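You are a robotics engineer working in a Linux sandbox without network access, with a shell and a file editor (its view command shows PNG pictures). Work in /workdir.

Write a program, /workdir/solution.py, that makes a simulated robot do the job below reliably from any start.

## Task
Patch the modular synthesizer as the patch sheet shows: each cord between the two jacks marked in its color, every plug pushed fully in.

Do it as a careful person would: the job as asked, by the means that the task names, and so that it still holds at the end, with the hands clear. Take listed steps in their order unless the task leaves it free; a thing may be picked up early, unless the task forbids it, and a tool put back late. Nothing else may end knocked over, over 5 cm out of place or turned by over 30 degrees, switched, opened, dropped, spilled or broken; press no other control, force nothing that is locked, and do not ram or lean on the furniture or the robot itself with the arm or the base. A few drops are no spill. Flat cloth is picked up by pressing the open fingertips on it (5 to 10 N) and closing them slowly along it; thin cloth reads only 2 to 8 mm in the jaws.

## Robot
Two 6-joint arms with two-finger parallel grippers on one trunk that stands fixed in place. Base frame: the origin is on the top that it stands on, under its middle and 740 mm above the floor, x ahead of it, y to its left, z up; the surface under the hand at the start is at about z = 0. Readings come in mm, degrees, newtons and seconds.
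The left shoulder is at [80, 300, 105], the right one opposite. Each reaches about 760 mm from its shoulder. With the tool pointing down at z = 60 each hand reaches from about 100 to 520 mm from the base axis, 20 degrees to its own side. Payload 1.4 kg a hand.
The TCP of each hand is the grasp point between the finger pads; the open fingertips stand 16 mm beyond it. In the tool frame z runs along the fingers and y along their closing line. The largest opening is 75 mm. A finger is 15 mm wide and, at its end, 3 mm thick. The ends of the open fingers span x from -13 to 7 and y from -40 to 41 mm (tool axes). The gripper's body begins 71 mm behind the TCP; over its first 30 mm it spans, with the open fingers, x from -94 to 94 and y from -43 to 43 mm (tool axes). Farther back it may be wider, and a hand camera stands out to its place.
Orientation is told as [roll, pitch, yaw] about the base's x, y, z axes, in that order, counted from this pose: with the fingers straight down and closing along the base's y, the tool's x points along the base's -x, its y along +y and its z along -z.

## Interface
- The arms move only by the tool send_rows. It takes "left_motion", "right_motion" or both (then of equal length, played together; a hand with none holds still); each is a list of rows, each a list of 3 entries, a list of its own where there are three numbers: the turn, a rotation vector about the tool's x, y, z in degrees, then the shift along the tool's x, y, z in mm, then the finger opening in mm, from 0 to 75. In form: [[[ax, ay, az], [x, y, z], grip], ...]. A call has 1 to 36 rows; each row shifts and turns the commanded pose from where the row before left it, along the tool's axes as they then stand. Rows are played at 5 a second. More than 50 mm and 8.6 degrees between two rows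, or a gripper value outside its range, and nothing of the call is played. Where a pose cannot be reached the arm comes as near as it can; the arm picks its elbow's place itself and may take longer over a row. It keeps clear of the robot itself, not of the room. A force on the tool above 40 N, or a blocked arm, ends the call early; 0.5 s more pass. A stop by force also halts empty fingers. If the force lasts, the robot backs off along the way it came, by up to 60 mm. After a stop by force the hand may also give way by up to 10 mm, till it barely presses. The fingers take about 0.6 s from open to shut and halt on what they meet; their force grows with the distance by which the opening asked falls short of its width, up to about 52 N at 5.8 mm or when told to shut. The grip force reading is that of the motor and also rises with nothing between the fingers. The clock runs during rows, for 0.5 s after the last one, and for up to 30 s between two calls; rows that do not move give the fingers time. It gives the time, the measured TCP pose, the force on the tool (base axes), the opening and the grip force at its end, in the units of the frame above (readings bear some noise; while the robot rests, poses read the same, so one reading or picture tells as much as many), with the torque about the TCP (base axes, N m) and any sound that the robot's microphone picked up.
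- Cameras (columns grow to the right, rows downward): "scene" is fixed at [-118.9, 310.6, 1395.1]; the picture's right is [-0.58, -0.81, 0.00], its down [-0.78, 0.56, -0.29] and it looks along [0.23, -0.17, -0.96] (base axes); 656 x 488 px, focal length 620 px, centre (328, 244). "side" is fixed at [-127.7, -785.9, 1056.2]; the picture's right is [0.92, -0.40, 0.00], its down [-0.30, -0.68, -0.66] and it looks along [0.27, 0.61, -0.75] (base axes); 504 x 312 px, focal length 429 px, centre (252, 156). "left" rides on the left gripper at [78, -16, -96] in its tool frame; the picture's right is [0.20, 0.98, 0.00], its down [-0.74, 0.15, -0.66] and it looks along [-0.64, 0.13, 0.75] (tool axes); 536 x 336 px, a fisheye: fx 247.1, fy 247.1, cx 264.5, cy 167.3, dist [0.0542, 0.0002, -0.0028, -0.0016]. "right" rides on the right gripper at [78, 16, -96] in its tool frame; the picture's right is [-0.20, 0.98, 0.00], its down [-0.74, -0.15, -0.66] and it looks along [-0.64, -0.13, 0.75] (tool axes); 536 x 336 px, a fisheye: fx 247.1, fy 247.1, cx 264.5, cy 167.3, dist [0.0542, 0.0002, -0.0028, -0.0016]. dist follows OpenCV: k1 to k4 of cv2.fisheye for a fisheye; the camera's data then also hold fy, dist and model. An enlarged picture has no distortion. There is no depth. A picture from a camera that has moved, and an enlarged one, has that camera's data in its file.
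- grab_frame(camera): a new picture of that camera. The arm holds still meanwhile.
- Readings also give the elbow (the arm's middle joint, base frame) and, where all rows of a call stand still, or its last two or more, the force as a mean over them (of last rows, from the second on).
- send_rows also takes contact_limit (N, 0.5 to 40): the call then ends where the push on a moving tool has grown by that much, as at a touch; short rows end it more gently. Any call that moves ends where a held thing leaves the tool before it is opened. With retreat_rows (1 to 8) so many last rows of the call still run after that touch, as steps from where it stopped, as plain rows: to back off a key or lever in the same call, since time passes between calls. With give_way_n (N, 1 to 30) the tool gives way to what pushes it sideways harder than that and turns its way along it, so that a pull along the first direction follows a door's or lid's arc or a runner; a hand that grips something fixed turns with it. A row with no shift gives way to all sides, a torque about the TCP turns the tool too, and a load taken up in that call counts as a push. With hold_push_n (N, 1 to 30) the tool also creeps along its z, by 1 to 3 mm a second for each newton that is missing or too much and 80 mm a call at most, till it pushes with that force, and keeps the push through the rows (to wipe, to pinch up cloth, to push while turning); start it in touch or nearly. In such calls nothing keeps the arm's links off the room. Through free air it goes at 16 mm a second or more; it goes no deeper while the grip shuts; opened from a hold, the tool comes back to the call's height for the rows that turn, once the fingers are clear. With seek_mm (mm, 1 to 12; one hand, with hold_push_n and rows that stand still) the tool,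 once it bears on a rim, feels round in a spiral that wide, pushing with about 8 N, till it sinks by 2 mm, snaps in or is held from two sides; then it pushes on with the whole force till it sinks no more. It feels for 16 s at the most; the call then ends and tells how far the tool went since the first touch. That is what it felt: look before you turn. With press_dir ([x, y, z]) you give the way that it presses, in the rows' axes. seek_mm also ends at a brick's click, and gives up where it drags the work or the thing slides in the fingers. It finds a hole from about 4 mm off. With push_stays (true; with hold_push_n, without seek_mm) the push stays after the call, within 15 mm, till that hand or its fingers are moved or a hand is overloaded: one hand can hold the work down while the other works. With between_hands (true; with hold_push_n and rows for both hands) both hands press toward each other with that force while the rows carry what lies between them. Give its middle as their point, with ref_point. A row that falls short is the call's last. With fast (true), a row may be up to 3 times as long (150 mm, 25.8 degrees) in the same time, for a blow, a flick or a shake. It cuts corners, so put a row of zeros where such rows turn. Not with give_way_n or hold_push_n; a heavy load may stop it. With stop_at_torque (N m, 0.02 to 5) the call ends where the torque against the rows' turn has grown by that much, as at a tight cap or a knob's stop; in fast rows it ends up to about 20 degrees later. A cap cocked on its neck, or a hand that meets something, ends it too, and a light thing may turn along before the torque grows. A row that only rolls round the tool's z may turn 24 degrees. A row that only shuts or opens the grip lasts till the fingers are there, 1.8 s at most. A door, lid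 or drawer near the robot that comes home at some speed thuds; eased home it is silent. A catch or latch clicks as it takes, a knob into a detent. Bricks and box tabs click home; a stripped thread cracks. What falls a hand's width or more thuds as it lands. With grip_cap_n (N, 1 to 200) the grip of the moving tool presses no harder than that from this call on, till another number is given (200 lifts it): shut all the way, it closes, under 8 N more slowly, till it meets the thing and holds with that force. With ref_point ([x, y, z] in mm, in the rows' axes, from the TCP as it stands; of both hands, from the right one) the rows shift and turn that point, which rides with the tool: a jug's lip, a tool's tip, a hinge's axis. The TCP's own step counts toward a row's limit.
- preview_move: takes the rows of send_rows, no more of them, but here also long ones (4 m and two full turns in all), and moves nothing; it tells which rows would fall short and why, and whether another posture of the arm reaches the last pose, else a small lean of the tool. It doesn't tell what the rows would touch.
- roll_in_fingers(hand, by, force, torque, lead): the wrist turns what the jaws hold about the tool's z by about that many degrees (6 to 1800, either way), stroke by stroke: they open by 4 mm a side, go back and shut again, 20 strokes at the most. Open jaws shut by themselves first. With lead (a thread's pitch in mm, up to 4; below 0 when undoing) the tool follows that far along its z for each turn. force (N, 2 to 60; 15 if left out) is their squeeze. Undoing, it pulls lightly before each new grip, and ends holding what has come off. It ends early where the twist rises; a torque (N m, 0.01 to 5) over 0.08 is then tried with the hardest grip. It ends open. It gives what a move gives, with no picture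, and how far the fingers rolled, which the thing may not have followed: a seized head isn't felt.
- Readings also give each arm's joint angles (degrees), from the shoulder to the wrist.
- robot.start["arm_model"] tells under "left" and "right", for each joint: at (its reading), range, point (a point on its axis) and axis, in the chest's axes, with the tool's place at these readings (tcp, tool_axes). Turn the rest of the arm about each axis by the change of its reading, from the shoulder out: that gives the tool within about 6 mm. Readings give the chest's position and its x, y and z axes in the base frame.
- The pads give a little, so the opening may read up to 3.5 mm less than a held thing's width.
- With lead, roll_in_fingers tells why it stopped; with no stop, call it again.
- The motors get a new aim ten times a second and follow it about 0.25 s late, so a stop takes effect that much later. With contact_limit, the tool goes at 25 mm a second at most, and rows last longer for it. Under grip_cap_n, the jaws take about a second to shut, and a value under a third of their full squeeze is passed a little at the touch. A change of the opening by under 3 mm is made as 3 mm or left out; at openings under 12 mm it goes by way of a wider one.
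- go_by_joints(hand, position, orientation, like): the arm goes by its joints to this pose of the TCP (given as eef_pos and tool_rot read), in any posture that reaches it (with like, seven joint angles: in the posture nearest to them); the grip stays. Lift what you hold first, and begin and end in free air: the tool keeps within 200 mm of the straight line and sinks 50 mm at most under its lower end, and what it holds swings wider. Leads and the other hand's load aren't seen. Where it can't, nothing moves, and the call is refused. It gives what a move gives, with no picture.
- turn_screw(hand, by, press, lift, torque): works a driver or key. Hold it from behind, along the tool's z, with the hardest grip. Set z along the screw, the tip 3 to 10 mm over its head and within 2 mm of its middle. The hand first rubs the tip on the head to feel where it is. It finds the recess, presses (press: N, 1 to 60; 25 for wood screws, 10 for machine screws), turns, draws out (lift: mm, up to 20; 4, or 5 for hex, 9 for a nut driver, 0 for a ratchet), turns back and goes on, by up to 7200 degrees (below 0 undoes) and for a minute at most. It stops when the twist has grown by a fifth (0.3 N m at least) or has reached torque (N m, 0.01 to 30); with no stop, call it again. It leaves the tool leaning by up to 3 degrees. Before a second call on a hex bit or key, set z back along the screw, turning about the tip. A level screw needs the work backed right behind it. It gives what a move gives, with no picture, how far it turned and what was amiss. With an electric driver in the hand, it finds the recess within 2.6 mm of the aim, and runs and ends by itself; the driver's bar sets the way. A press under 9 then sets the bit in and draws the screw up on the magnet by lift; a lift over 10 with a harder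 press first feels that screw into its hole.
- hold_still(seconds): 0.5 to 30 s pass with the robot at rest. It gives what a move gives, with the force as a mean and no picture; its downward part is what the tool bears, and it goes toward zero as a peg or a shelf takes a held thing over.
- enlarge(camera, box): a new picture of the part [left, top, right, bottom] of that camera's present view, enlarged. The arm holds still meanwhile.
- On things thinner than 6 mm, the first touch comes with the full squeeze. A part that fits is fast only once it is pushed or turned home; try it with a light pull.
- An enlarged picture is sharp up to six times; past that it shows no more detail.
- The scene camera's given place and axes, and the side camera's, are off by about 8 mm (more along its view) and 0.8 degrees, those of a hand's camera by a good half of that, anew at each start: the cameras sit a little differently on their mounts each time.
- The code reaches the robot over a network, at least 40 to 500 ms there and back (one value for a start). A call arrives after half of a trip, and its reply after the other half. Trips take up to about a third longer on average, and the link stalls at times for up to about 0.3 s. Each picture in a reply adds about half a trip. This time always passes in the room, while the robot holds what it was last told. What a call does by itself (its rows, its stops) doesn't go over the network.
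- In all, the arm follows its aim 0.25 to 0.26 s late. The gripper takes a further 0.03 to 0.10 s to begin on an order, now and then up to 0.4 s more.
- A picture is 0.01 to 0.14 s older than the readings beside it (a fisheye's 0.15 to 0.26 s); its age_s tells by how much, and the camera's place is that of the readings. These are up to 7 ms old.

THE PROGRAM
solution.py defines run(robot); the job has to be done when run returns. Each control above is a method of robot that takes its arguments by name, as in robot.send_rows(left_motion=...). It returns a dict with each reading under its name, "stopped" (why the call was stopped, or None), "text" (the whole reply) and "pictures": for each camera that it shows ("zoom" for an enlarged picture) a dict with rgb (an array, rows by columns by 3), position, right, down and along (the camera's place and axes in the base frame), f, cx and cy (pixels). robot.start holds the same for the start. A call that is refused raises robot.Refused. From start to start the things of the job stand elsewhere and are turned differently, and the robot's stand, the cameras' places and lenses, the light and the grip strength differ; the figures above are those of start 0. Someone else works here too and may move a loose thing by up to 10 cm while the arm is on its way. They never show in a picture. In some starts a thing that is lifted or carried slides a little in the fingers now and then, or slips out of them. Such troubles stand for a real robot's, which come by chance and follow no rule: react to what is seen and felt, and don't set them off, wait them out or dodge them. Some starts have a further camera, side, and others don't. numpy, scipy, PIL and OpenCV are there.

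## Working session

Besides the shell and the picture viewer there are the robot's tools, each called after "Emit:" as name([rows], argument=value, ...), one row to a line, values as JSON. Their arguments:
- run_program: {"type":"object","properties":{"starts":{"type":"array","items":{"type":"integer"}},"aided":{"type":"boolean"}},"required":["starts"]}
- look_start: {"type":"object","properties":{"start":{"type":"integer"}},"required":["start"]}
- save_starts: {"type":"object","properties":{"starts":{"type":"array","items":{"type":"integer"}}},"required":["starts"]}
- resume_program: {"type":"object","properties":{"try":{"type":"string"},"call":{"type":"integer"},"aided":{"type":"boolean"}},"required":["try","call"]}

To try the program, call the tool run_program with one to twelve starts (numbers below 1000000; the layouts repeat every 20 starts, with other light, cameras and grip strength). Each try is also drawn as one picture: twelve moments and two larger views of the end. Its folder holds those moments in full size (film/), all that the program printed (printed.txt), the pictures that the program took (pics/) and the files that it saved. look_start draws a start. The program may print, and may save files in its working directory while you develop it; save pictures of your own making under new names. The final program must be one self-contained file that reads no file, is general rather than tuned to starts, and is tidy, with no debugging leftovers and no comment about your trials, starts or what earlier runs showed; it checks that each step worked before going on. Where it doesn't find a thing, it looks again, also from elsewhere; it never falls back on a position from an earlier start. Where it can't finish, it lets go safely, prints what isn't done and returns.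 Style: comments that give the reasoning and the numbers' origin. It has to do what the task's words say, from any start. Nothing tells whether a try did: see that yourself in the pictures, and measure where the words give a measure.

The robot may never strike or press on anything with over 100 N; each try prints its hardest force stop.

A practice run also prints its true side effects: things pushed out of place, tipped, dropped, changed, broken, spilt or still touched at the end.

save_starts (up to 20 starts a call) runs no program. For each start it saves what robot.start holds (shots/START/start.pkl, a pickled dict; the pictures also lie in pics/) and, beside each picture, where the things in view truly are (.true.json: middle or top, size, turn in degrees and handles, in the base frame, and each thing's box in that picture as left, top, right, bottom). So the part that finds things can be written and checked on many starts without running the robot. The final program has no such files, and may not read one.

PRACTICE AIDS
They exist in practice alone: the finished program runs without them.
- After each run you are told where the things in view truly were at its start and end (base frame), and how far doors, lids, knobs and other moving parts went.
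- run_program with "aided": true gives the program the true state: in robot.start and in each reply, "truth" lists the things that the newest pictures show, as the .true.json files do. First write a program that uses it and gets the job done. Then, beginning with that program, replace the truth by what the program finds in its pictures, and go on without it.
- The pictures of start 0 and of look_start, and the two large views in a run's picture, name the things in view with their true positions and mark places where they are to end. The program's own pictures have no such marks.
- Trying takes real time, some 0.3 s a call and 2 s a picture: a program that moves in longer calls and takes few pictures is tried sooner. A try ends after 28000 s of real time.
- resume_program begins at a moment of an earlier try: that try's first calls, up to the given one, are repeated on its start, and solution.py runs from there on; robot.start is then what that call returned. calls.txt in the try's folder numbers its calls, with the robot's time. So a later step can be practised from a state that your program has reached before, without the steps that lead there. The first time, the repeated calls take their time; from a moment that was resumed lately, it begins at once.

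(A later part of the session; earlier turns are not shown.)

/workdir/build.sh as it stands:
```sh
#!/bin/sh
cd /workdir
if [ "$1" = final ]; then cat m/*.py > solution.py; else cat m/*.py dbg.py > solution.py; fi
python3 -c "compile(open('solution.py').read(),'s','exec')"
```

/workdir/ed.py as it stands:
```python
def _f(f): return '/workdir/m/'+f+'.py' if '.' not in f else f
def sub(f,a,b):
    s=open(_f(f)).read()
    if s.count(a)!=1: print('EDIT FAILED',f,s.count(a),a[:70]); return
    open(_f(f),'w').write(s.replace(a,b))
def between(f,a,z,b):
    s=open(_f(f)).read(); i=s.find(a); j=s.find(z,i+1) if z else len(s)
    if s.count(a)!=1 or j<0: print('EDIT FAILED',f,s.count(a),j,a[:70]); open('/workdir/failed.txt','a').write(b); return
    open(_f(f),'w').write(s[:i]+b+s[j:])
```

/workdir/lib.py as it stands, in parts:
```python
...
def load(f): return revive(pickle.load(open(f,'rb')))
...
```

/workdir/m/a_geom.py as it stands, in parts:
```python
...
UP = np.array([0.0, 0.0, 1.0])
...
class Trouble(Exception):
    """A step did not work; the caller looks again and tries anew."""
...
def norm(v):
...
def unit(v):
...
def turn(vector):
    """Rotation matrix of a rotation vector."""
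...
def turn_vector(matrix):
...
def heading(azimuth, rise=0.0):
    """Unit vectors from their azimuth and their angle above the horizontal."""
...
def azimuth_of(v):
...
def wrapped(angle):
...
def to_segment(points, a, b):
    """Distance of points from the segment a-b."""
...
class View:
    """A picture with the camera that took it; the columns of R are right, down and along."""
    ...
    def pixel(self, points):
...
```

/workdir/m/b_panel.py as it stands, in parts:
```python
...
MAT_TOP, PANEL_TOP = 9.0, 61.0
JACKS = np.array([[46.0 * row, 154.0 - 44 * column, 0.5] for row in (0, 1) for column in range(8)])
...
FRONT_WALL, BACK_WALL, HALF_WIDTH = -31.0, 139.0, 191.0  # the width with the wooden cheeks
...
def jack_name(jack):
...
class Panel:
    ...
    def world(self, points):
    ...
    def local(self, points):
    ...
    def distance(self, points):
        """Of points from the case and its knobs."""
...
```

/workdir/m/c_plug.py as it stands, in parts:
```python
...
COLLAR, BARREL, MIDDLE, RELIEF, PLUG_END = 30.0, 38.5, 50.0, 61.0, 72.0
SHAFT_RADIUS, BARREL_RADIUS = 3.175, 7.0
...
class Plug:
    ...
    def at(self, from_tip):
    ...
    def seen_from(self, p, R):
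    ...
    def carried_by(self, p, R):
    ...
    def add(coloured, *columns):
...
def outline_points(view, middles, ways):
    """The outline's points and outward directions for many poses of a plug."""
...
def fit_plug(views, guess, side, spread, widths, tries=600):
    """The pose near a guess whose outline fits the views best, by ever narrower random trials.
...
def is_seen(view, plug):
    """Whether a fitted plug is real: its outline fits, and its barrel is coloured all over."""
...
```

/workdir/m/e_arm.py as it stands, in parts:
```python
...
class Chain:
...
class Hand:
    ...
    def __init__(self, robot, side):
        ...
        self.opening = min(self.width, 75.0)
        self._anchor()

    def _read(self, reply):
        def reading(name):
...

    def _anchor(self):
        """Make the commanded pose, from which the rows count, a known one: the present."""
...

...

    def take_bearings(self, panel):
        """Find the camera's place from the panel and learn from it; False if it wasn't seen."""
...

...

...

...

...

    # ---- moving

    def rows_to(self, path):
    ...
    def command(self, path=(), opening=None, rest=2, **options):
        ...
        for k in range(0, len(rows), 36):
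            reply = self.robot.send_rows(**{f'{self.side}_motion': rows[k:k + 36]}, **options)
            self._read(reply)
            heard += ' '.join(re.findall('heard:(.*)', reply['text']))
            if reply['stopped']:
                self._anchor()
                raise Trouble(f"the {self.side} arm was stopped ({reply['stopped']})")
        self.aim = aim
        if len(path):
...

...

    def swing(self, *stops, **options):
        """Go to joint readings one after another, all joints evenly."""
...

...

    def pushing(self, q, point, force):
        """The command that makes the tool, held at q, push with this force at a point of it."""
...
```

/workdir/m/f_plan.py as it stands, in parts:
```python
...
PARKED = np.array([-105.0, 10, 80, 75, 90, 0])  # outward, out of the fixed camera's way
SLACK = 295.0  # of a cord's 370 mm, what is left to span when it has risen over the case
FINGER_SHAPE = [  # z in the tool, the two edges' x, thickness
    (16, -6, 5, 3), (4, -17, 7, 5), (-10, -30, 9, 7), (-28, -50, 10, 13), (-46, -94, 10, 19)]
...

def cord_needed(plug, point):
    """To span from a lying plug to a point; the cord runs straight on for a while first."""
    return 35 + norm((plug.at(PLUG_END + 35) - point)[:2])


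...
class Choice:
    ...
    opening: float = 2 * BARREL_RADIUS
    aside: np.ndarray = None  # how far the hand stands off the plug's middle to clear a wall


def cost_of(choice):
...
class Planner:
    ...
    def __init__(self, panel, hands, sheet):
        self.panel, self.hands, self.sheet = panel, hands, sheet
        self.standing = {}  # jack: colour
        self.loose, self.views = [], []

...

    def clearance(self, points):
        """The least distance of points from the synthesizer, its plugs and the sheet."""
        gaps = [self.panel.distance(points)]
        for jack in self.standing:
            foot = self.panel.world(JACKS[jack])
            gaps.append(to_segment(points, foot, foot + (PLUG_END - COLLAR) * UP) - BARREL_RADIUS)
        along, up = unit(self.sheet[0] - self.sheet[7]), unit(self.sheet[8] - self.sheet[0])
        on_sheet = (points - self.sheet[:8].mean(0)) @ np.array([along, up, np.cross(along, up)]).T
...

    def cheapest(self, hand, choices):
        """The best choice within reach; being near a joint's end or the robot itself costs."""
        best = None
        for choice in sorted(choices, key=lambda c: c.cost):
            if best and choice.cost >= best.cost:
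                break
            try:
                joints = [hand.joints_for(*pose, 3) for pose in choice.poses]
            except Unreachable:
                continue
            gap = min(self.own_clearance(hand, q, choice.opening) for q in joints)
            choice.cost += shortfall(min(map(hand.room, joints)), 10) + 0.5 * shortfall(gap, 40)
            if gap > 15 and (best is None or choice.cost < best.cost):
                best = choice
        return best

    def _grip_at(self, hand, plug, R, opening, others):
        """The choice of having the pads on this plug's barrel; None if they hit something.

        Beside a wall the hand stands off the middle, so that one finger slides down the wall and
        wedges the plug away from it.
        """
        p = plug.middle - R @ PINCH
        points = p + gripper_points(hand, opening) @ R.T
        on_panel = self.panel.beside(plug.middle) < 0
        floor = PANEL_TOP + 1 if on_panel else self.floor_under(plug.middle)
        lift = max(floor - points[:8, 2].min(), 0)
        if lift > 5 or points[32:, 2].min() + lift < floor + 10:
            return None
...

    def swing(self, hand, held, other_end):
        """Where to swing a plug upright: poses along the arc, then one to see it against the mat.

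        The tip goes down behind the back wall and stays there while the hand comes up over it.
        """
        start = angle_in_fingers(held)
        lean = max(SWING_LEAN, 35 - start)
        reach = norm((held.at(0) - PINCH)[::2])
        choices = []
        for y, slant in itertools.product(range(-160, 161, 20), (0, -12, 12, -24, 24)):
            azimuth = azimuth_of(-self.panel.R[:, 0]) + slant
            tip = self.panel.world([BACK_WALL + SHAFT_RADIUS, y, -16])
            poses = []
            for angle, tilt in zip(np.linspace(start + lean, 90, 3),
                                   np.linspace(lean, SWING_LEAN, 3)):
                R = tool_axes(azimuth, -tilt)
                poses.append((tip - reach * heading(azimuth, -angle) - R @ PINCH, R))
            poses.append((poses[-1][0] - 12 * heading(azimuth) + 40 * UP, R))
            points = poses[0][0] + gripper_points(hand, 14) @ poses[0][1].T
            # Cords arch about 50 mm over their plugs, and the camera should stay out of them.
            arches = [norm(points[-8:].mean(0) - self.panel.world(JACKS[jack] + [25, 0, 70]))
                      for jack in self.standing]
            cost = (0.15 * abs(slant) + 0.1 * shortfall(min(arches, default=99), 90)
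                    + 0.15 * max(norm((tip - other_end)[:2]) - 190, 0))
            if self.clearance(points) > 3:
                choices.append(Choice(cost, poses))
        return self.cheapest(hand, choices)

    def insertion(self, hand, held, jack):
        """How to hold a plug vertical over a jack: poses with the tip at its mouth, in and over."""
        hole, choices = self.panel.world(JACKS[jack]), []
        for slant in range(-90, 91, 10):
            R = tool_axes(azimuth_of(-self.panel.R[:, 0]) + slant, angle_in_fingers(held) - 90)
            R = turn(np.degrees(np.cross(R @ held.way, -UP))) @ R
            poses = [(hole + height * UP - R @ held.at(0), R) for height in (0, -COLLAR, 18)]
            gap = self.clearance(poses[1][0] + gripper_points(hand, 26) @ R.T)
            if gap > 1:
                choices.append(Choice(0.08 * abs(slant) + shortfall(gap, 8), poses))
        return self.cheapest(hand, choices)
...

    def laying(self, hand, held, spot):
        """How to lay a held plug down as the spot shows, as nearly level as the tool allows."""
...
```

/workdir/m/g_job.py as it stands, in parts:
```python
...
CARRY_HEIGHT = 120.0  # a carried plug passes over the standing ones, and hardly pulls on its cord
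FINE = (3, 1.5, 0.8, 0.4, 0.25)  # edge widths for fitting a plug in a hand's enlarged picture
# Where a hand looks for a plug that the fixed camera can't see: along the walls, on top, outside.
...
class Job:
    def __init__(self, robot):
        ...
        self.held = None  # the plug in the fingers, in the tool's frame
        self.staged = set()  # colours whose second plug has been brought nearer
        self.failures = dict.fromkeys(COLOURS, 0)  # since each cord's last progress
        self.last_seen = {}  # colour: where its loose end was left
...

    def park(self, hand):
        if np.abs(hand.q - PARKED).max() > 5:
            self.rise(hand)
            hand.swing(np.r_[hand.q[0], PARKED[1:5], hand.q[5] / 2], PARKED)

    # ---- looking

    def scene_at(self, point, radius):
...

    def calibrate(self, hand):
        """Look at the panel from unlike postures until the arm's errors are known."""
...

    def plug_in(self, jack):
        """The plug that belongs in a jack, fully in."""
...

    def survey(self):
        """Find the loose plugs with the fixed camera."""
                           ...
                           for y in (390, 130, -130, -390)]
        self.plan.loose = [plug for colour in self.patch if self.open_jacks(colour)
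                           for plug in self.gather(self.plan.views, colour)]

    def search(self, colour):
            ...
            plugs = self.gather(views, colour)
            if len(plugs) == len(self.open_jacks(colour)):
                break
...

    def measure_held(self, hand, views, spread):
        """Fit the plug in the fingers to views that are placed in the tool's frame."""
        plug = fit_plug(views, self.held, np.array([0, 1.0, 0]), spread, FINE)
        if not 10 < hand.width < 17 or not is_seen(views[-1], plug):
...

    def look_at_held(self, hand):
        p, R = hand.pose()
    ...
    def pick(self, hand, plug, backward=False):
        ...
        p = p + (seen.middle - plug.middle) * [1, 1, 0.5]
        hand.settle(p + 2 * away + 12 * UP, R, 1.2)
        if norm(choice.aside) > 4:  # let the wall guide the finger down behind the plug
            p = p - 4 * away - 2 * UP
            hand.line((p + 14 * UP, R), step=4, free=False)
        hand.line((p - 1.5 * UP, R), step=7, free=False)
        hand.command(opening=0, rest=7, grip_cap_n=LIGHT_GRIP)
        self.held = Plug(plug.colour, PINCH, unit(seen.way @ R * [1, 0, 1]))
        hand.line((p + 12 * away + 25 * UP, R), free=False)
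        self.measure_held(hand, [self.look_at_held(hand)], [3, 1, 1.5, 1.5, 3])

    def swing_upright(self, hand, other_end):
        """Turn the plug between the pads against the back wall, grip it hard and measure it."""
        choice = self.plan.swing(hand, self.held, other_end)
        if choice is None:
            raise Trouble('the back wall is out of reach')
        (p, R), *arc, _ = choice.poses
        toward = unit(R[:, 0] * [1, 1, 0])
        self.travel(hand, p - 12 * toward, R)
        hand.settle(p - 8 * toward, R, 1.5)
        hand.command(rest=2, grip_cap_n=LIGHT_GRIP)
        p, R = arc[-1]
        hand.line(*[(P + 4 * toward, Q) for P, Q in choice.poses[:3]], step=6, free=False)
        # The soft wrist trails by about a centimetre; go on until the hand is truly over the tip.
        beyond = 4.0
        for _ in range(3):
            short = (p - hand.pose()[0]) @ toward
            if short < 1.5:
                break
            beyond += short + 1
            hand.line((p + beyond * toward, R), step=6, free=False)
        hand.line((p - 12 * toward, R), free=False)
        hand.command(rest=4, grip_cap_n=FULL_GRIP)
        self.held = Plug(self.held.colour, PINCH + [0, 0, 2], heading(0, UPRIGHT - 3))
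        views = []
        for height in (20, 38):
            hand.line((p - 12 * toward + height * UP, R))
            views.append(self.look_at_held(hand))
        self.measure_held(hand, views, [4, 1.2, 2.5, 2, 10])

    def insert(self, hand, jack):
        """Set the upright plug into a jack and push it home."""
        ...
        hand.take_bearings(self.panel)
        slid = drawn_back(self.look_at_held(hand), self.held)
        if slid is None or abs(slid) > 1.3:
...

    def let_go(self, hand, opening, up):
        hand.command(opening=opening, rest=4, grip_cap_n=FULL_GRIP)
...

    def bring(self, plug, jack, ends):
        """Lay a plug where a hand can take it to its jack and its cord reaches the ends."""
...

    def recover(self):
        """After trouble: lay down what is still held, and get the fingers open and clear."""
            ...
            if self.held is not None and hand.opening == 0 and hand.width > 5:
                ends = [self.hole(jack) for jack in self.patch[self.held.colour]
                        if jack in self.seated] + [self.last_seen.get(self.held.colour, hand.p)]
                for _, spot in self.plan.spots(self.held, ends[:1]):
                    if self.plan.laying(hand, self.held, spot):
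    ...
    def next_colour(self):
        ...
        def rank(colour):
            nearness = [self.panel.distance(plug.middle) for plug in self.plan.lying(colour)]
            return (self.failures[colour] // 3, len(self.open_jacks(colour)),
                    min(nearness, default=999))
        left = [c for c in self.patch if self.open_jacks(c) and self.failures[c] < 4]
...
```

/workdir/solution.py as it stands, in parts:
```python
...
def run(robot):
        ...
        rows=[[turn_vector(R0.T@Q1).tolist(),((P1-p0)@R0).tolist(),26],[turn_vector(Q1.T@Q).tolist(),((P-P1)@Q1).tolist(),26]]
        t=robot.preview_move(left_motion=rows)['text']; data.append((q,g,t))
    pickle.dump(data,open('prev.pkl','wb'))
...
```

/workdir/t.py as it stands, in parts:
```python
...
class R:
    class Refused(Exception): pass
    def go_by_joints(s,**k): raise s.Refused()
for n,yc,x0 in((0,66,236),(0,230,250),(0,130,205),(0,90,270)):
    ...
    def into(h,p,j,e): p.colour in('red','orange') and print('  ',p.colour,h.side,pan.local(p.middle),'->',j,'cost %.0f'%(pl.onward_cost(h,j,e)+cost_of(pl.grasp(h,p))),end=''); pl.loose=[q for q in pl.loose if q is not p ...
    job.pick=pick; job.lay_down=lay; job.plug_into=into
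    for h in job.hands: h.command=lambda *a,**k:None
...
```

```bash
cd /workdir && mkdir -p old && cp -r m old/m016 && cp dbg.py old/dbg016.py && cat > e1.py <<'E'
from ed import *
# ---- arm
sub('e_arm','''        self._anchor()

    def _read''','''        self.anchor()

    def _read''')
sub('e_arm','    def _anchor(self):','    def anchor(self):')
sub('e_arm','''            if reply['stopped']:
                self._anchor()
                raise Trouble(f"the {self.side} arm was stopped ({reply['stopped']})")
''','''            if reply['stopped'] or 'short' in reply['text']:
                self.anchor()
                raise Trouble(f"the {self.side} arm stopped ({reply['stopped'] or 'fell short'})")
''')
sub('e_arm','''    # ---- moving
''','''    def meets_itself(self, q):
        """Whether the robot would hold back from this joint command to keep clear of itself."""
        over = np.r_[q[0], 30, 80, 60, q[4:]]  # an open posture from which to come down
        rows, (p, R) = [], self.aim
        for stop in [*np.linspace(self.aim_q, over, 6)[1:], q]:
            P, Q = self.chain.forward(stop)[:2]
            rows.append([turn_vector(R.T @ Q).tolist(), ((P - p) @ R).tolist(), 26])
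            p, R = P, Q
        text = self.robot.preview_move(**{f'{self.side}_motion': rows})['text']
        return f'row {len(rows)}' in text

    # ---- moving
''')
sub('e_arm','''    def pushing(self''','''    def bear_on(self, p, R):
        """Go on to a pose with the same lead of the command as now, and so the same push."""
        self.command([self.joints_for(p, R, 0) + self.aim_q - self.q], rest=1)

    def pushing(self''')
# ---- planner
sub('f_plan','''    aside: np.ndarray = None  # how far the hand stands off the plug's middle to clear a wall
''','''    aside: np.ndarray = None  # how far the hand stands off the plug's middle to clear a wall
    push_at: np.ndarray = None  # a point of the tool that pushes down in the second pose
''')
between('f_plan','    def cheapest(','    def _grip_at(','''    def cheapest(self, hand, choices):
        """The best choice within reach.

        It costs to be near a joint's end or the robot itself, or stretched out, where the arm's
        errors are least known.
        """
        best = None
        for choice in sorted(choices, key=lambda c: c.cost):
            if best and choice.cost >= best.cost:
                break
            try:
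                joints = [hand.joints_for(*pose, 3) for pose in choice.poses]
            except Unreachable:
                continue
            choice.cost += shortfall(min(map(hand.room, joints)), 10)
            choice.cost += 0.3 * shortfall(joints[0][2], 60)
            if choice.push_at is not None:  # the command for a push lies far beyond the pose
                joints.append(hand.pushing(joints[1], choice.push_at, -28 * UP))
            gaps = [self.own_clearance(hand, q, choice.opening) for q in joints]
            choice.cost += 0.5 * shortfall(min(gaps), 45)
            if min(gaps) > 5 and choice.cost < cost_of(best):
                # The elbow is folded 3 degrees more, as friction's lead may do.
                tightest = joints[np.argmin(gaps)] + [0, 0, 3, 0, 0, 0]
                if min(gaps) > 55 or not hand.meets_itself(tightest):
                    best = choice
        return best

''')
between('f_plan','    def swing(self','    def laying(','''    def swing(self, hand, held, other_end):
        """Where to swing a plug upright: both ends of the arc, and a pose to see it against the mat.

        The tip goes down behind the back wall and stays there while the hand comes up over it.
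        """
        reach, choices = norm((held.at(0) - PINCH)[::2]), []
        for y, slant, dip in itertools.product(range(-170, 171, 20), (0, -12, 12, -24, 24),
                                               (35, 25, 15)):
            azimuth = azimuth_of(-self.panel.R[:, 0]) + slant
            first = tool_axes(azimuth, min(angle_in_fingers(held) - dip, -SWING_LEAN))
            last = tool_axes(azimuth, -SWING_LEAN)
            edge = self.panel.world([BACK_WALL + SHAFT_RADIUS, y, 0])
            start, end = edge - 22 * UP - first @ held.at(0), edge + (reach - 16) * UP - last @ PINCH
            points = start + gripper_points(hand, 14) @ first.T
            # Cords arch about 50 mm over their plugs, and the camera should stay out of them.
            arches = [norm(points[-8:].mean(0) - self.panel.world(JACKS[jack] + [25, 0, 70]))
                      for jack in self.standing]
            cost = (0.15 * abs(slant) + 0.1 * shortfall(min(arches, default=99), 90)
                    + 0.15 * shortfall(190, norm((edge - other_end)[:2])) + 0.5 * (35 - dip))
            if self.clearance(points) > 5:
                choices.append(Choice(cost, [(start, first), (end, last),
                                             (end - 12 * heading(azimuth) + 40 * UP, last)]))
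        return self.cheapest(hand, choices)

    def insertion(self, hand, held, jack, opening=26):
        """How to hold a plug vertical over a jack: poses with the tip at its mouth, in and over."""
        hole, choices = self.panel.world(JACKS[jack]), []
        for slant in range(-90, 91, 10):
            R = tool_axes(azimuth_of(-self.panel.R[:, 0]) + slant, angle_in_fingers(held) - 90)
            R = turn(np.degrees(np.cross(R @ held.way, -UP))) @ R
            poses = [(hole + height * UP - R @ held.at(0), R) for height in (0, -COLLAR, 18)]
            gap = self.clearance(poses[1][0] + gripper_points(hand, opening) @ R.T, jack)
            if gap > 1:
                choices.append(Choice(0.08 * abs(slant) + shortfall(gap, 8), poses,
                                      push_at=held.at(0)))
        return self.cheapest(hand, choices)

''')
sub('f_plan','''    def clearance(self, points):
        """The least distance of points from the synthesizer, its plugs and the sheet."""
        gaps = [self.panel.distance(points)]
        for jack in self.standing:
            foot = self.panel.world(JACKS[jack])
            gaps.append(to_segment(points, foot, foot + (PLUG_END - COLLAR) * UP) - BARREL_RADIUS)
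''','''    def clearance(self, points, but=None):
        """The least distance of points from the synthesizer, the sheet and the standing plugs."""
        gaps = [self.panel.distance(points)]
        gaps += [to_segment(points, *plug.at([0, PLUG_END])) - BARREL_RADIUS
                 for jack, plug in self.standing.items() if jack != but]
''')
sub('f_plan','''        self.standing = {}  # jack: colour
''','''        self.standing = {}  # jack: the plug in it, home or not
''')
sub('f_plan','''def cord_needed(plug, point):
    """To span from a lying plug to a point; the cord runs straight on for a while first."""
    return 35 + norm((plug.at(PLUG_END + 35) - point)[:2])
''','''def cord_needed(plug, point):
    """To span from a plug to a point, as seen from above."""
    return norm((plug.at(PLUG_END) - point)[:2])
''')
sub('f_plan','''SLACK = 295.0  # of a cord's 370 mm, what is left to span when it has risen over the case
''','''SLACK = 280.0  # of a cord's 370 mm, what is left to span when it has risen over the case
HELD_LEVEL, HELD_UPRIGHT = (Plug('', PINCH, heading(0, angle)) for angle in (10, UPRIGHT))
''')
# ---- job
between('g_job','    def park(self','    # ---- looking','''    def park(self, hand):
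        if np.abs(hand.q - PARKED).max() > 5:
            self.rise(hand)
            hand.swing(np.r_[hand.q[0], PARKED[1:5], hand.q[5] / 2], PARKED)
            hand.anchor()

''')
between('g_job','    def plug_in(self','    def survey(self','''    def plug_in(self, jack, colour, depth=COLLAR):
        return Plug(colour, self.hole(jack) + (MIDDLE - depth) * UP, -UP)

    def open_jacks(self, colour):
        return [jack for jack in self.patch[colour] if jack not in self.seated]

    def jacks_holding(self, colour):
        return [jack for jack, plug in self.plan.standing.items() if plug.colour == colour]

    def gather(self, views, colour):
        """The best sightings of a colour's loose plugs, one for each that is left."""
        plugs, standing = [], [self.plan.standing[jack] for jack in self.jacks_holding(colour)]
        for view in views if len(standing) < 2 else ():
            if (colour, 'plugs') not in view.maps:
                view.maps[colour, 'plugs'] = lying_plugs(view, colour, self.panel)
            # A standing plug is a coloured spot too.
            plugs += [plug for plug in view.maps[colour, 'plugs'] if all(
                norm(view.pixel(plug.middle) - view.pixel(other.middle))
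                > 20 * view.f / norm(plug.middle - view.p) for other in standing)]
        kept = []
        for plug in sorted(plugs, key=lambda plug: -plug.score):
            if all(norm(plug.middle - other.middle) > 12 for other in kept):
                kept.append(plug)
        return kept[:2 - len(standing)]

''')
sub('g_job','''        self.plan.loose = [plug for colour in self.patch if self.open_jacks(colour)
                           for plug in self.gather(self.plan.views, colour)]
''','''        self.plan.loose = [plug for colour in self.patch
                           for plug in self.gather(self.plan.views, colour)]
''')
sub('g_job','if len(plugs) == len(self.open_jacks(colour)):','if len(plugs) + len(self.jacks_holding(colour)) == 2:')
between('g_job','    def measure_held(','    def look_at_held','''    def fit_held(self, views):
        """The plug in the fingers, wherever it has turned to, from views in the tool's frame."""
        fits = [fit_plug(views, Plug(self.held.colour, self.held.middle, turn(angle * SIDEWAYS)
                                     @ self.held.way), SIDEWAYS, [5, 1.2, 3, 2, 10], FINE)
                for angle in (-20, 0, 22, 45)]
        return max(fits, key=lambda plug: plug.score)

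    def measure_held(self, hand, views):
        plug = self.fit_held(views)
        if not 10 < hand.width < 17 or not any(is_seen(view, plug) for view in views):
            raise Trouble(f'the {plug.colour} plug is not in the fingers as it should be')
        self.held = plug

''')
between('g_job','''        hand.settle(p + 2 * away + 12 * UP''','    def let_go(','''        hand.settle(p + 2 * away + 12 * UP, R, 1.2)
        if norm(choice.aside) > 4:  # let the wall guide the finger down behind the plug
            p = p - 4 * away - 2 * UP
            hand.line((p + 14 * UP, R), step=4, free=False)
        for again in (True, False):
            hand.line((p - 1.5 * UP, R), step=7, free=False)
            if hand.pose()[0][2] > p[2] + 2:
                hand.bear_on(p, R)
            hand.command(opening=0, rest=7, grip_cap_n=LIGHT_GRIP)
            self.held = Plug(plug.colour, PINCH, unit(seen.way @ R * [1, 0, 1]))
            hand.line((p + 12 * away + 25 * UP, R), free=False)
            self.measure_held(hand, [self.look_at_held(hand)])
            off = (self.held.middle - PINCH) * [1, 0, 1]
            if not again or off[2] < 4 and abs(off[0]) < 5:
                break
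            # Held by the very fingertips, a plug would turn out of them when it is pushed.
            p = p + 12 * away
            hand.line((p, R), step=7, free=False)
            hand.command(opening=24, rest=3)
            self.held, p, away = None, p + R @ off, 0 * away
        hand.command(rest=3, grip_cap_n=FULL_GRIP)

    def take_standing(self, hand, jack):
        """Grip a plug that stands in a jack as if it had been swung upright."""
        plug = self.plan.standing[jack]
        choice = self.plan.insertion(hand, HELD_UPRIGHT, jack, 30)
        if choice is None:
            raise Trouble(f'{jack_name(jack)} is out of reach')
        R = choice.poses[0][1]
        p, ahead = plug.middle - R @ PINCH, unit(R[:, 0] * [1, 1, 0])
        # Coming down in front of the plug, the fingers brush its cord back and don't pinch it.
        self.travel(hand, p + 14 * ahead + 40 * UP, R, opening=30)
        hand.take_bearings(self.panel)
        hand.line((p + 14 * ahead + 6 * UP, R), step=12)
        hand.settle(p, R, 1.0)
        hand.command(opening=0, rest=6, grip_cap_n=FULL_GRIP)
        if not 10 < hand.width < 15:
            if hand.width < 10:
                del self.plan.standing[jack]
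                self.seated.discard(jack)
            raise Trouble(f'the {plug.colour} plug in {jack_name(jack)} was not gripped')
        self.held = plug.seen_from(*hand.pose())

    def pull_out(self, hand, jack):
        p, R = hand.pose()
        depth = PANEL_TOP - (p + R @ self.held.at(0))[2]
        hand.line((p + (depth + 12) * UP, R), step=7, free=False)
        if hand.pose()[0][2] < p[2] + depth:
            raise Trouble(f'the plug did not come out of {jack_name(jack)}')
        self.plan.standing.pop(jack, None)
        self.seated.discard(jack)

    def swing_upright(self, hand, other_end):
        """Turn the plug between the pads against the back wall, grip it hard and measure it."""
        choice = self.plan.swing(hand, self.held, other_end)
        if choice is None:
            raise Trouble('the back wall is out of reach')
        (start, first), (end, last), _ = choice.poses
        toward, reach = unit(last[:, 0] * [1, 1, 0]), norm(self.held.at(0) - PINCH)
        self.travel(hand, start - 12 * toward, first)
        hand.settle(start - 5 * toward, first, 1.5)
        hand.command(rest=3, grip_cap_n=LIGHT_GRIP)
        # The soft wrist trails by a centimetre or more. Rising as planned would lift the tip over
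        # the wall's edge, so each step's height follows from how far the hand has truly come.
        start, end = start + first @ PINCH, end + last @ PINCH
        full = max((end - start) @ toward, 1)
        for _ in range(14):
            p, R = hand.pose()
            left = (end - p - R @ PINCH) @ toward
            if left < -1.5:
                break
            left = np.clip(left - 9, -4, full)
            drop, whole = reach - np.sqrt(np.maximum(reach ** 2 - np.array([left, full]) ** 2, 0))
            R = turn(max(left, 0) / full * turn_vector(first @ last.T)) @ last
            hand.bear_on(end - left * toward + drop / whole * (start - end)[2] * UP - R @ PINCH, R)
        hand.command(rest=3, grip_cap_n=FULL_GRIP)
        self.held = Plug(self.held.colour, PINCH + [-1, 0, 2], HELD_UPRIGHT.way)
        p, views = end - last @ PINCH - 12 * toward, []
        hand.line((p, last), free=False)
        for height in (20, 38):
            hand.line((p + height * UP, last))
            views.append(self.look_at_held(hand))
        self.measure_held(hand, views)

    def enter(self, hand, jack):
        """Set the upright plug into a jack, as far as it goes without force."""
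        choice = self.plan.insertion(hand, self.held, jack)
        if choice is None:
            raise Trouble(f'{jack_name(jack)} is out of reach')
        p, R = choice.poses[0]
        self.travel(hand, p + 16 * UP, R)
        hand.take_bearings(self.panel)
        # Cords and reflections spoil the fit here, so only a clearly better one shows a slip.
        view = self.look_at_held(hand)
        known, best = fit_plug([view], self.held, SIDEWAYS, [.5] * 5, FINE[3:]), self.fit_held([view])
        if best.score > known.score + 0.04 and norm(best.at(0) - self.held.at(0)) > 3:
            self.held = best
            raise Missed('the plug has slid in the fingers')
        ahead, aside = unit(R[:, 0] * [1, 1, 0]), R[:, 1]
        # The camera judges least well how far the tip is from it, so try that way first.
        for shift in (0, 2.5 * ahead, -2.5 * ahead, 2.5 * aside, -2.5 * aside, 5 * ahead,
                      -5 * ahead):
            hand.settle(p + shift + 4 * UP, R)
            hand.line((p + shift - 15 * UP, R), step=5, free=False)
            if hand.pose()[0][2] < p[2] - 7:
                self.push(hand, 3, 6)
                return
            hand.line((p + shift + 6 * UP, R), free=False)
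        raise Missed(f'the plug did not enter {jack_name(jack)}')

    def push(self, hand, *forces):
        """Push the held plug straight down; True if it was heard to snap in.

        A command that merely lies below the plug would bend the soft wrist and jam the shaft,
        so each joint is given the very torque of a vertical push.
        """
        return 'snap' in hand.command([hand.pushing(hand.q, self.held.at(0), -force * UP)
                                       for force in forces])

    def leave_in(self, hand, jack):
        """Let go of the plug in a jack. If the jack is its own, push it home first and check it."""
        colour = self.held.colour
        own = jack in self.patch[colour]
        snapped = own and (self.push(hand, 9, 13, 17, 21, 24, 27) or self.push(hand, 27, 29, 31, 33))
        self.push(hand, 24 if snapped else 6)
        hand.command(np.linspace(hand.aim_q, hand.q, 4)[1:])
        depth = PANEL_TOP - self.held.carried_by(*hand.pose()).at(0)[2]
        if depth < 10 and not snapped:
            self.pull_out(hand, jack)
            raise Missed(f'the plug did not go into {jack_name(jack)}')
        self.plan.standing[jack] = self.plug_in(jack, colour, COLLAR if snapped else depth)
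        self.let_go(hand, 26, 40)
        if own:
            hand.take_bearings(self.panel)
            home = self.plug_in(jack, colour)
            proud = drawn_back(hand.look_at(home.middle, 40), home)
            if not (snapped if proud is None else proud < (3 if snapped else 1.5)):
                raise Trouble(f'the {colour} plug is not home in {jack_name(jack)}')
            self.seated.add(jack)

''')
between('g_job','    def bring(self','    def recover(','''    # ---- deciding

    def destination(self, hand, colour, own, other_end):
        """(cost, jack): a plug's own jack if the hand and the cord reach it, else one to rest in.

        A plug that rests loosely in a spare jack drags nothing, and either hand can take it on.
        """
        taken = sum(self.patch.values(), [])
        ways = []
        for jack in set(range(len(JACKS))) - set(self.plan.standing):
            stretch = shortfall(SLACK, cord_needed(other_end, self.hole(jack)))
            if jack == own:
                ways.append((3 * stretch, jack))
            elif jack not in self.patch[colour]:
                ways.append((50 + 3 * stretch + 8 * (jack in taken)
                             + 0.05 * norm(JACKS[jack] - JACKS[own]), jack))
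        best = np.inf, None
        for cost, jack in sorted(ways):
            if cost < best[0]:
                cost += cost_of(self.plan.insertion(hand, HELD_UPRIGHT, jack))
                best = min(best, (cost, jack), key=lambda way: way[0])
        return best

    def carry_to(self, hand, jack, other_end, measured):
        """Take the held plug to a jack; it is swung upright first unless it is known to be."""
        for _ in range(4):
            if not measured or angle_in_fingers(self.held) < 57:
                self.swing_upright(hand, other_end)
            measured = True
            if angle_in_fingers(self.held) >= 57:
                try:
                    self.enter(hand, jack)
                    return self.leave_in(hand, jack)
                except Missed:
                    measured = False
        raise Trouble(f'the {self.held.colour} plug would not go into {jack_name(jack)}')

    def bring(self, plug, own, other_end):
        """Lay a plug that is turned the wrong way, or too far off, where it can be taken on."""
        grasps = [(choice.cost + 20 * backward, hand, backward) for hand in self.hands
                  for backward in (False, True)
                  for choice in [self.plan.grasp(hand, plug, backward)] if choice]
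        best = np.inf, None, None, None
        for cost, spot in self.plan.spots(plug, [other_end.at(PLUG_END)])[:200]:
            if not grasps or cost + min(g[0] for g in grasps) >= best[0]:
                break
            ways = []
            for effort, hand, backward in grasps:
                held = Plug(plug.colour, PINCH, heading(180 * backward, 0 if backward else 8))
                ways.append((effort + cost_of(self.plan.laying(hand, held, spot)), hand, backward))
            effort, hand, backward = min(ways, key=lambda way: way[0])
            if cost + effort < best[0]:
                cost += effort + min(cost_of(self.plan.grasp(h, spot)) for h in self.hands)
                best = min(best, (cost, spot, hand, backward), key=lambda way: way[0])
        _, spot, hand, backward = best
        if spot is not None:
            self.pick(hand, plug, backward)
            self.last_seen[plug.colour] = spot.middle
            self.lay_down(hand, spot)
        return spot is not None

    def own_jacks(self, colour, ends):
        """For each end of a cord its jack. Ends that passed each other would twist it to a loop."""
        jacks = sorted(self.patch[colour], key=lambda jack: JACKS[jack, 1])
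        for k, jack in enumerate(jacks):
            for n, end in enumerate(ends):
                if self.plan.standing.get(jack) is end:
                    return jacks if k == n else jacks[::-1]
        first, second = (self.panel.local(end.middle)[1] for end in ends)
        return jacks if first < second else jacks[::-1]

    def advance(self, colour):
        """Do the next thing that this cord needs."""
        standing = self.jacks_holding(colour)
        for jack in set(standing) & set(self.open_jacks(colour)):
            hand = min(self.hands, key=lambda h: cost_of(self.plan.insertion(h, HELD_UPRIGHT, jack)))
            self.take_standing(hand, jack)
            return self.leave_in(hand, jack)
        if len(self.plan.lying(colour)) + len(standing) < 2:
            self.search(colour)
        loose = sorted(self.plan.lying(colour), key=lambda plug: self.panel.distance(plug.middle))
        ends = loose + [self.plan.standing[jack] for jack in standing]
        if len(ends) < 2:
            raise Trouble(f'a {colour} plug was not found')
        ways = []
        for k, (plug, own) in enumerate(zip(ends, self.own_jacks(colour, ends))):
            other = ends[1 - k]
            source = None if k < len(loose) else standing[k - len(loose)]
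            if source is not None and (loose or source == own):
                continue
            for hand in self.hands:
                if source is None:
                    cost = cost_of(self.plan.grasp(hand, plug)) + 60 * k
                    if cost < np.inf:
                        cost += cost_of(self.plan.swing(hand, HELD_LEVEL, other.at(PLUG_END)))
                else:  # the end that is ahead goes on first
                    cost = cost_of(self.plan.insertion(hand, HELD_UPRIGHT, source, 30)) \\
                        - 0.1 * cord_needed(other, self.hole(own))
                if cost < np.inf:
                    more, jack = self.destination(hand, colour, own, other)
                    ways.append((cost + more, hand, plug, source, jack, other))
        cost, hand, plug, source, jack, other = min(ways, key=lambda way: way[0],
                                                    default=[np.inf] * 6)
        if cost == np.inf:
            if any(self.bring(plug, None, ends[1 - k]) for k, plug in enumerate(loose)):
                return
            raise Trouble(f'the {colour} plug cannot be reached')
        self.last_seen[colour] = (other if len(loose) == 2 else plug).middle
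        if source is None:
            self.pick(hand, plug)
        else:
            self.take_standing(hand, source)
            self.pull_out(hand, source)
        self.carry_to(hand, jack, other.at(PLUG_END), source is not None)

''')
sub('g_job','''                ends = [self.hole(jack) for jack in self.patch[self.held.colour]
                        if jack in self.seated] + [self.last_seen.get(self.held.colour, hand.p)]
''','''                ends = [self.hole(jack) for jack in self.jacks_holding(self.held.colour)] \\
                    + [self.last_seen.get(self.held.colour, hand.p)]
''')
sub('g_job','''            return (self.failures[colour] // 3, len(self.open_jacks(colour)),
''','''            return (self.failures[colour] // 3, -len(self.jacks_holding(colour)),
''')
sub('g_job','''        self.staged = set()  # colours whose second plug has been brought nearer
''','')
sub('g_job','''FINE = (3''','''SIDEWAYS = np.array([0, 1.0, 0])  # in the tool, the line along which the fingers close
FINE = (3''')
E
python3 e1.py; cat > dbg.py <<'E'

# ---------------- development only
import pickle,time,os,functools,traceback
np.set_printoptions(precision=1,suppress=True,linewidth=200)
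LOGF=open('log.txt','w'); J={}; T0=time.time()
def log(*a):
    j=J.get('job'); t=max(h.reply['time'] for h in j.hands) if j else 0
    print('%4.0f'%t,*a,file=LOGF,flush=True)
def fp(p,loc=True):
    pan=J['job'].panel; m=pan.local(p.middle) if loc else p.middle; w=p.way@pan.R if loc else p.way
    if not loc: return '%s %.0f,%.0f a%.0f s%.2f'%(m.round().astype(int)[::2],m[1],wrapped(azimuth_of(w)),angle_in_fingers(p),p.score)
    return '%s%s az%.0f r%.0f'%(p.colour[0],m.round().astype(int),azimuth_of(w)%360,np.degrees(np.arcsin(w[2])))
N=[0]
def save(tag,im):
    N[0]+=1; cv2.imwrite('d%03d_%s.jpg'%(N[0],tag),im[...,::-1],[1,85]); return N[0]
def draw(v,ps):
    im=v.rgb.copy()
    for p in ps:
        for u in v.pixel(outline_points(v,p.middle[None],p.way[None])[0])[0]: cv2.circle(im,tuple(int(x*16) for x in np.clip(u,-99,999)),24 if len(ps)==1 else 10,(255,0,255),-1,cv2.LINE_AA,4)
    return im
def wrap(cls,name,pre=None,post=None):
    f=getattr(cls,name) if cls else globals()[name]
    def g(*a,**k):
        if pre: pre(*a,**k)
        r=f(*a,**k)
        if post: post(r,*a,**k)
        return r
    setattr(cls,name,g) if cls else globals().__setitem__(name,g)
def az(h): return '%.0f'%(azimuth_of(h.pose()[1][:,0]@J['job'].panel.R)%360)
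def hs(h): return '%s p%s f%s w%.1f'%(h.side[0],J['job'].panel.local(h.pose()[0]),h.force,h.width)
def keep(tag,**k):
    def plain(o):
        if isinstance(o,View): return dict(cls='View',**{a:(cv2.imencode('.jpg',b[...,::-1],[1,97])[1] if a=='rgb' else b) for a,b in o.__dict__.items() if a!='maps'})
        if isinstance(o,Plug): return dict(cls='Plug',**o.__dict__)
        if isinstance(o,Panel): return dict(cls='Panel',o=o.o,R=o.R)
        if isinstance(o,dict): return {a:plain(b) for a,b in o.items()}
        if isinstance(o,(list,tuple)): return [plain(b) for b in o]
        return o
    pickle.dump(plain(k),open('k%03d_%s.pkl'%(N[0],tag),'wb'))
class Spy:
    def __init__(s,r): s.r=r; s.truth={}
    def __getattr__(s,n):
        f=getattr(s.r,n)
        if n not in('send_rows','enlarge','go_by_joints','preview_move'): return f
        def g(**k):
            r=f(**k); J[n]=J.get(n,0)+1
            if n=='send_rows' and (r['stopped'] or 'short' in r['text']): log('TEXT',[l for l in r['text'].split('\n') if 'short' in l or 'stop' in l])
            if r.get('truth'): J.setdefault('truth',[]).append(r['truth']); J['truth']=J['truth'][-4:]
            return r
        return g
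_init=Job.__init__
def _i(s,robot): _init(s,Spy(robot)); J['job']=s
Job.__init__=_i
wrap(Job,'calibrate',post=lambda r,s,h:h.side=='right' and log('cal',[len(h.sightings) for h in s.hands],s.panel.o))
def _sv(r,s):
    n=save('survey',np.vstack([np.hstack([draw(v,s.plan.loose) for v in s.plan.views[k:k+2]]) for k in(0,2)]))
    keep('survey',views=s.plan.views,panel=s.panel,truth=J.get('truth'),standing=s.plan.standing,loose=s.plan.loose)
    c=s.next_colour(); log('SURVEY',n,'%d/%d'%(len(s.plan.loose),12-len(s.plan.standing)),*[fp(p) for p in s.plan.loose if p.colour==c],'real %.0f'%(time.time()-T0))
wrap(Job,'survey',post=_sv)
def _fit(r,views,guess,side,spread,widths,tries=600,**k):
    if tries>200 and norm(guess.middle)>60:
        n=save('fit',np.hstack([draw(v,[r]) for v in views])); keep('fit',views=views,guess=guess,fit=r)
        log('     fit',n,fp(r),'s%.2f'%r.score,[int(is_seen(v,r)) for v in views])
wrap(None,'fit_plug',post=_fit)
def _fh(r,s,views):
    n=save('fit',np.hstack([draw(v,[r]) for v in views])); keep('held',views=views,guess=s.held,fit=r)
    log('     held',n,fp(r,False),''.join(str(int(is_seen(v,r))) for v in views))
wrap(Job,'fit_held',post=_fh)
wrap(Job,'pick',pre=lambda s,h,p,b=False:log(' pick',h.side[0],'back' if b else ''),post=lambda r,s,h,p,b=False:log(' picked',hs(h)))
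wrap(Job,'take_standing',pre=lambda s,h,j:log(' take',h.side[0],j),post=lambda r,s,h,j:log('   took',fp(s.held,False),'az',az(h),'w%.1f'%h.width))
def _sw(s,h,e): J['steps']=[]
wrap(Job,'swing_upright',pre=_sw,post=lambda r,s,h,e:log(' swung',len(J['steps']),'w%.1f'%J['steps'][1][0] if len(J['steps'])>1 else '','lag%.0f'%max(x[1] for x in J['steps']),'y%.0f'%s.panel.local(h.pose()[0])[1]))
wrap(Hand,'bear_on',post=lambda r,h,p,R:J.setdefault('steps',[]).append((h.width,norm(h.aim[0]-h.p))))
wrap(Job,'enter',pre=lambda s,h,j:log(' enter',j),post=lambda r,s,h,j:log('   in az',az(h),(s.panel.local(s.held.carried_by(*h.pose()).at(0))-JACKS[j]).round().astype(int)))
wrap(Job,'push',post=lambda r,s,h,*f:log('   pushed',f[-1],'%.1f'%(PANEL_TOP-s.held.carried_by(*h.pose()).at(0)[2]),'snap' if r else '',h.force.round()))
wrap(Job,'lay_down',pre=lambda s,h,p:log(' lay',h.side,fp(p)))
wrap(Job,'leave_in',post=lambda r,s,h,j:log('   seated' if j in s.seated else '   rests',j))
wrap(None,'drawn_back',post=lambda r,v,p:(log('   back',r,save('back',draw(v,[p]))),keep('back',views=[v],fit=p,r=r)))
def _ga(r,s,views,c):
    if views is not s.plan.views: log('  search',save('search',draw(views[-1],r)),*map(fp,r)); keep('search',views=views[-1:],panel=s.panel,truth=J.get('truth'),colour=c)
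wrap(Job,'gather',post=_ga)
Missed.__init__=lambda s,m:(Exception.__init__(s,m),log('   missed:',m))[0]
wrap(Hand,'command',post=lambda r,s,*a,**k:r and 'snap' not in r and log('   heard',r,hs(s)))
wrap(Hand,'take_bearings',post=lambda r,s,p:r or log('   no bearings'))
wrap(Hand,'settle',post=lambda r,s,p,R,w=0.7:w<=1 and log('   settle',s.pose()[0]-p))
wrap(Job,'recover',pre=lambda s:log('   scene',save('trouble',s.scene_at(s.panel.world([60,0,0]),230).rgb)))
_print=print
def print(*a,**k):
    if 'file' in k: _print(*a,**k)
    else: log('!!',*a)
def run(robot):
    try: s=Job(robot); VARIANT(s); s.work()
    except Exception: log('CRASH',traceback.format_exc().replace('\n',' // ')[-500:])
    s=J['job']; save('end',s.scene_at(s.panel.world([60,0,0]),200).rgb); log('END seated',len(s.seated),'previews',J.get('preview_move'),'real %.0f'%(time.time()-T0))
exec(open('/dev/null').read())
E
sed -i '$d' dbg.py; cat > var.py <<'E'
def VARIANT(s):
    if int(s.robot.start['pictures']['scene']['rgb'].sum())%2:
        log('variant B')
        own=s.own_jacks
        def own_jacks(colour,ends):
            j=own(colour,ends)
            if not s.jacks_holding(colour) and cord_needed(ends[1],s.hole(j[1]))<SLACK+15: return j[::-1]
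            return j
        s.own_jacks=own_jacks
E
sed -i 's/cat m\/\*.py dbg.py/cat m\/*.py dbg.py var.py/' build.sh; ./build.sh; cat t.py | head -50
```

```text
from lib import *
import types
d=load('runs/013_start155/data.pkl'); print(d.keys())
class R:
    class Refused(Exception): pass
    def go_by_joints(s,**k): raise s.Refused()
for n,yc,x0 in((0,66,236),(0,230,250),(0,130,205),(0,90,270)):
    r=R(); r.start=start(n); job=Job(r); pan=d['pan']; pan.o=np.array([x0,yc,61.]); pan.R=np.eye(3); job.panel=pan
    job.plan=pl=Planner(pan,job.hands,pan.world(SHEET_DOTS+[350,0,-61])); pl.views=[View(dict(r.start['pictures']['scene'],rgb=np.zeros((488,656,3),np.uint8)))]
    job.patch=dict(red=[0,10],yellow=[1,12],blue=[2,14],purple=[3,6],green=[4,15],orange=[5,11])
    Y=dict(blue=(425,385),green=(345,305),yellow=(265,225),purple=(-225,-265),red=(-305,-345),orange=(-385,-425))
    pl.loose=[Plug(c,pan.world([10,y,-45]),heading(180)) for c in Y for y in Y[c]]
    cur=[None]
    def pick(h,p,b=False): cur[0]=p; print('  pick',h.side,pan.local(p.middle),b,end='')
    def lay(h,s): print(' -> lay',pan.local(s.middle),round(azimuth_of(s.way)%360),end=''); pl.loose=[p for p in pl.loose if p is not cur[0]]+[s]
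    def into(h,p,j,e): p.colour in('red','orange') and print('  ',p.colour,h.side,pan.local(p.middle),'->',j,'cost %.0f'%(pl.onward_cost(h,j,e)+cost_of(pl.grasp(h,p))),end=''); pl.loose=[q for q in pl.loose if q is not p]; job.seated.add(j); pl.standing[j]=p.colour
    job.pick=pick; job.lay_down=lay; job.plug_into=into
    for h in job.hands: h.command=lambda *a,**k:None
    print('layout',x0,yc)
    for _ in range(22):
        c=job.next_colour()
        if not c: break
        t=time.time()
        try: job.advance(c)
        except Trouble as e: print(e); break
        print(' %.1fs'%(time.time()-t),end='\n' if c in('red','orange') else '')
    pl.standing={}
    continue
    for m,az in(([10,-198,-45],180),([10,198,-45],180),([10,203,-45],170),([146,0,-45],90),([20,0,7],140),([-38,0,-45],90)):
        p=Plug('red',pan.world(m),heading(az)); print('   g',m,az,[None if c is None else (round(c.cost),c.opening,round(norm(c.aside))) for h in job.hands for b in(0,1) for c in [pl.grasp(h,p,b)]])
    print('look',[[None if c is None else round(c.cost) for h in job.hands for c in [pl.lookout(h,p)]] for p in pan.world(LOOKOUTS)])
```

```bash
cd /workdir && cat > t.py <<'E'
from lib import *
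d=load('runs/013_start155/data.pkl')
class R:
    class Refused(Exception): pass
    def go_by_joints(s,**k): raise s.Refused()
    def preview_move(s,**k): s.n=getattr(s,'n',0)+1; return dict(text='')
for n,yc,x0 in((0,66,236),(0,230,250),(0,179,206),(0,130,205),(0,90,272),(0,230,275)):
    r=R(); r.start=start(n); job=Job(r); pan=d['pan']; pan.o=np.array([x0,yc,61.]); pan.R=np.eye(3); job.panel=pan
    job.plan=pl=Planner(pan,job.hands,pan.world(SHEET_DOTS+[350,0,-61])); pl.views=[View(dict(r.start['pictures']['scene'],rgb=np.zeros((488,656,3),np.uint8)))]
    job.patch=dict(red=[0,10],yellow=[1,12],blue=[2,14],purple=[3,6],green=[4,15],orange=[5,11])
    Y=dict(blue=(425,385),green=(345,305),yellow=(265,225),purple=(-225,-265),red=(-305,-345),orange=(-385,-425))
    pl.loose=[Plug(c,pan.world([10,y,-45]),heading(180,-5)) for c in Y for y in Y[c]]
    cur=[None]; out=[]
    def pick(h,p,b=False):
        cur[0]=p; pl.loose=[q for q in pl.loose if q is not p]; out.append('%s%s%s'%(p.colour[0],h.side[0].upper(),'b'*b))
        for q in pl.lying(p.colour): q.way=heading(180-40*np.sign(pan.local(q.middle)[1]),-5)
    def lay(h,s): out[-1]+='>lay%s'%pan.local(s.middle)[:2]; pl.loose.append(s)
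    def take(h,j): cur[0]=pl.standing.pop(j); out.append('%s%s%d'%(cur[0].colour[0],h.side[0].upper(),j))
    def carry(h,j,e,m):
        c=pl.insertion(h,HELD_UPRIGHT,j); out[-1]+='>%d'%j+('(az%.0f)'%(azimuth_of(c.poses[0][1][:,0])%360) if abs(wrapped(azimuth_of(c.poses[0][1][:,0])-180))>15 else ''); pl.standing[j]=job.plug_in(j,cur[0].colour)
        if j in job.patch[cur[0].colour]: job.seated.add(j)
    job.pick=pick; job.lay_down=lay; job.take_standing=take; job.pull_out=lambda h,j:None; job.carry_to=carry
    t=time.time()
    for _ in range(26):
        c=job.next_colour()
        if not c: break
        try: job.advance(c)
        except Trouble as e: out.append(str(e)); break
    print(x0,yc,*out,'%.0fs'%(time.time()-t),getattr(r,'n',0))
E
python3 t.py
```

```text
236 66 yL>12 yL>1 pR>3 pR>6 rR>13 rR>10(az220) rL13>0(az210) gL>9 gL>4 gL9>15 bL>8 bL>2 bL8>14 oR>7 oR>5(az200) oL7>11 9s 42
250 230 yL>12 yL>1(az140) pL>3(az210) pL>6 rL>13 rL>10(az210) rL13>0(az160) gL>9(az150) gL>4 gL9>15 bL>8(az160) bL>2(az110) bL8>14 oR>7 oL>5 oL7>11(az200) 12s 62
206 179 yL>12 yL>1(az240) pL>3(az210) pL>6 rL>13 rL>10(az200) rL13>0(az120) gL>9(az120) gL>4 gL9>15 bL>8(az120) bL>2 bL8>14 oR>7(az220) oL>5 oL7>11 11s 104
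205 130 yL>12 yL>1(az230) pL>3 pL>6(az150) rR>13 rL>10 rL13>0(az100) gL>9(az200) gL>4 gL9>15 bL>8(az120) bL>2(az210) bL8>14 oR>7(az210) oR>5 oL7>11 10s 106
272 90 yL>12 yL>1 pR>3(az200) pR>6 rR>13 rR>7 rL7>10 rL13>0(az200) gL>9 gL>4 gL9>15 bL>8 bL>2 bL8>14 oR>7 oR>5 oL7>11 6s 13
275 230 yL>12 yL>1(az150) pL>3(az200) pL>6 rL>13 rL>10(az200) rL13>0(az160) gL>9(az150) gL>4 gL9>15 bL>8 bL>2(az210) bL8>14 oL>7 oL>5 oL7>11 13s 61
```

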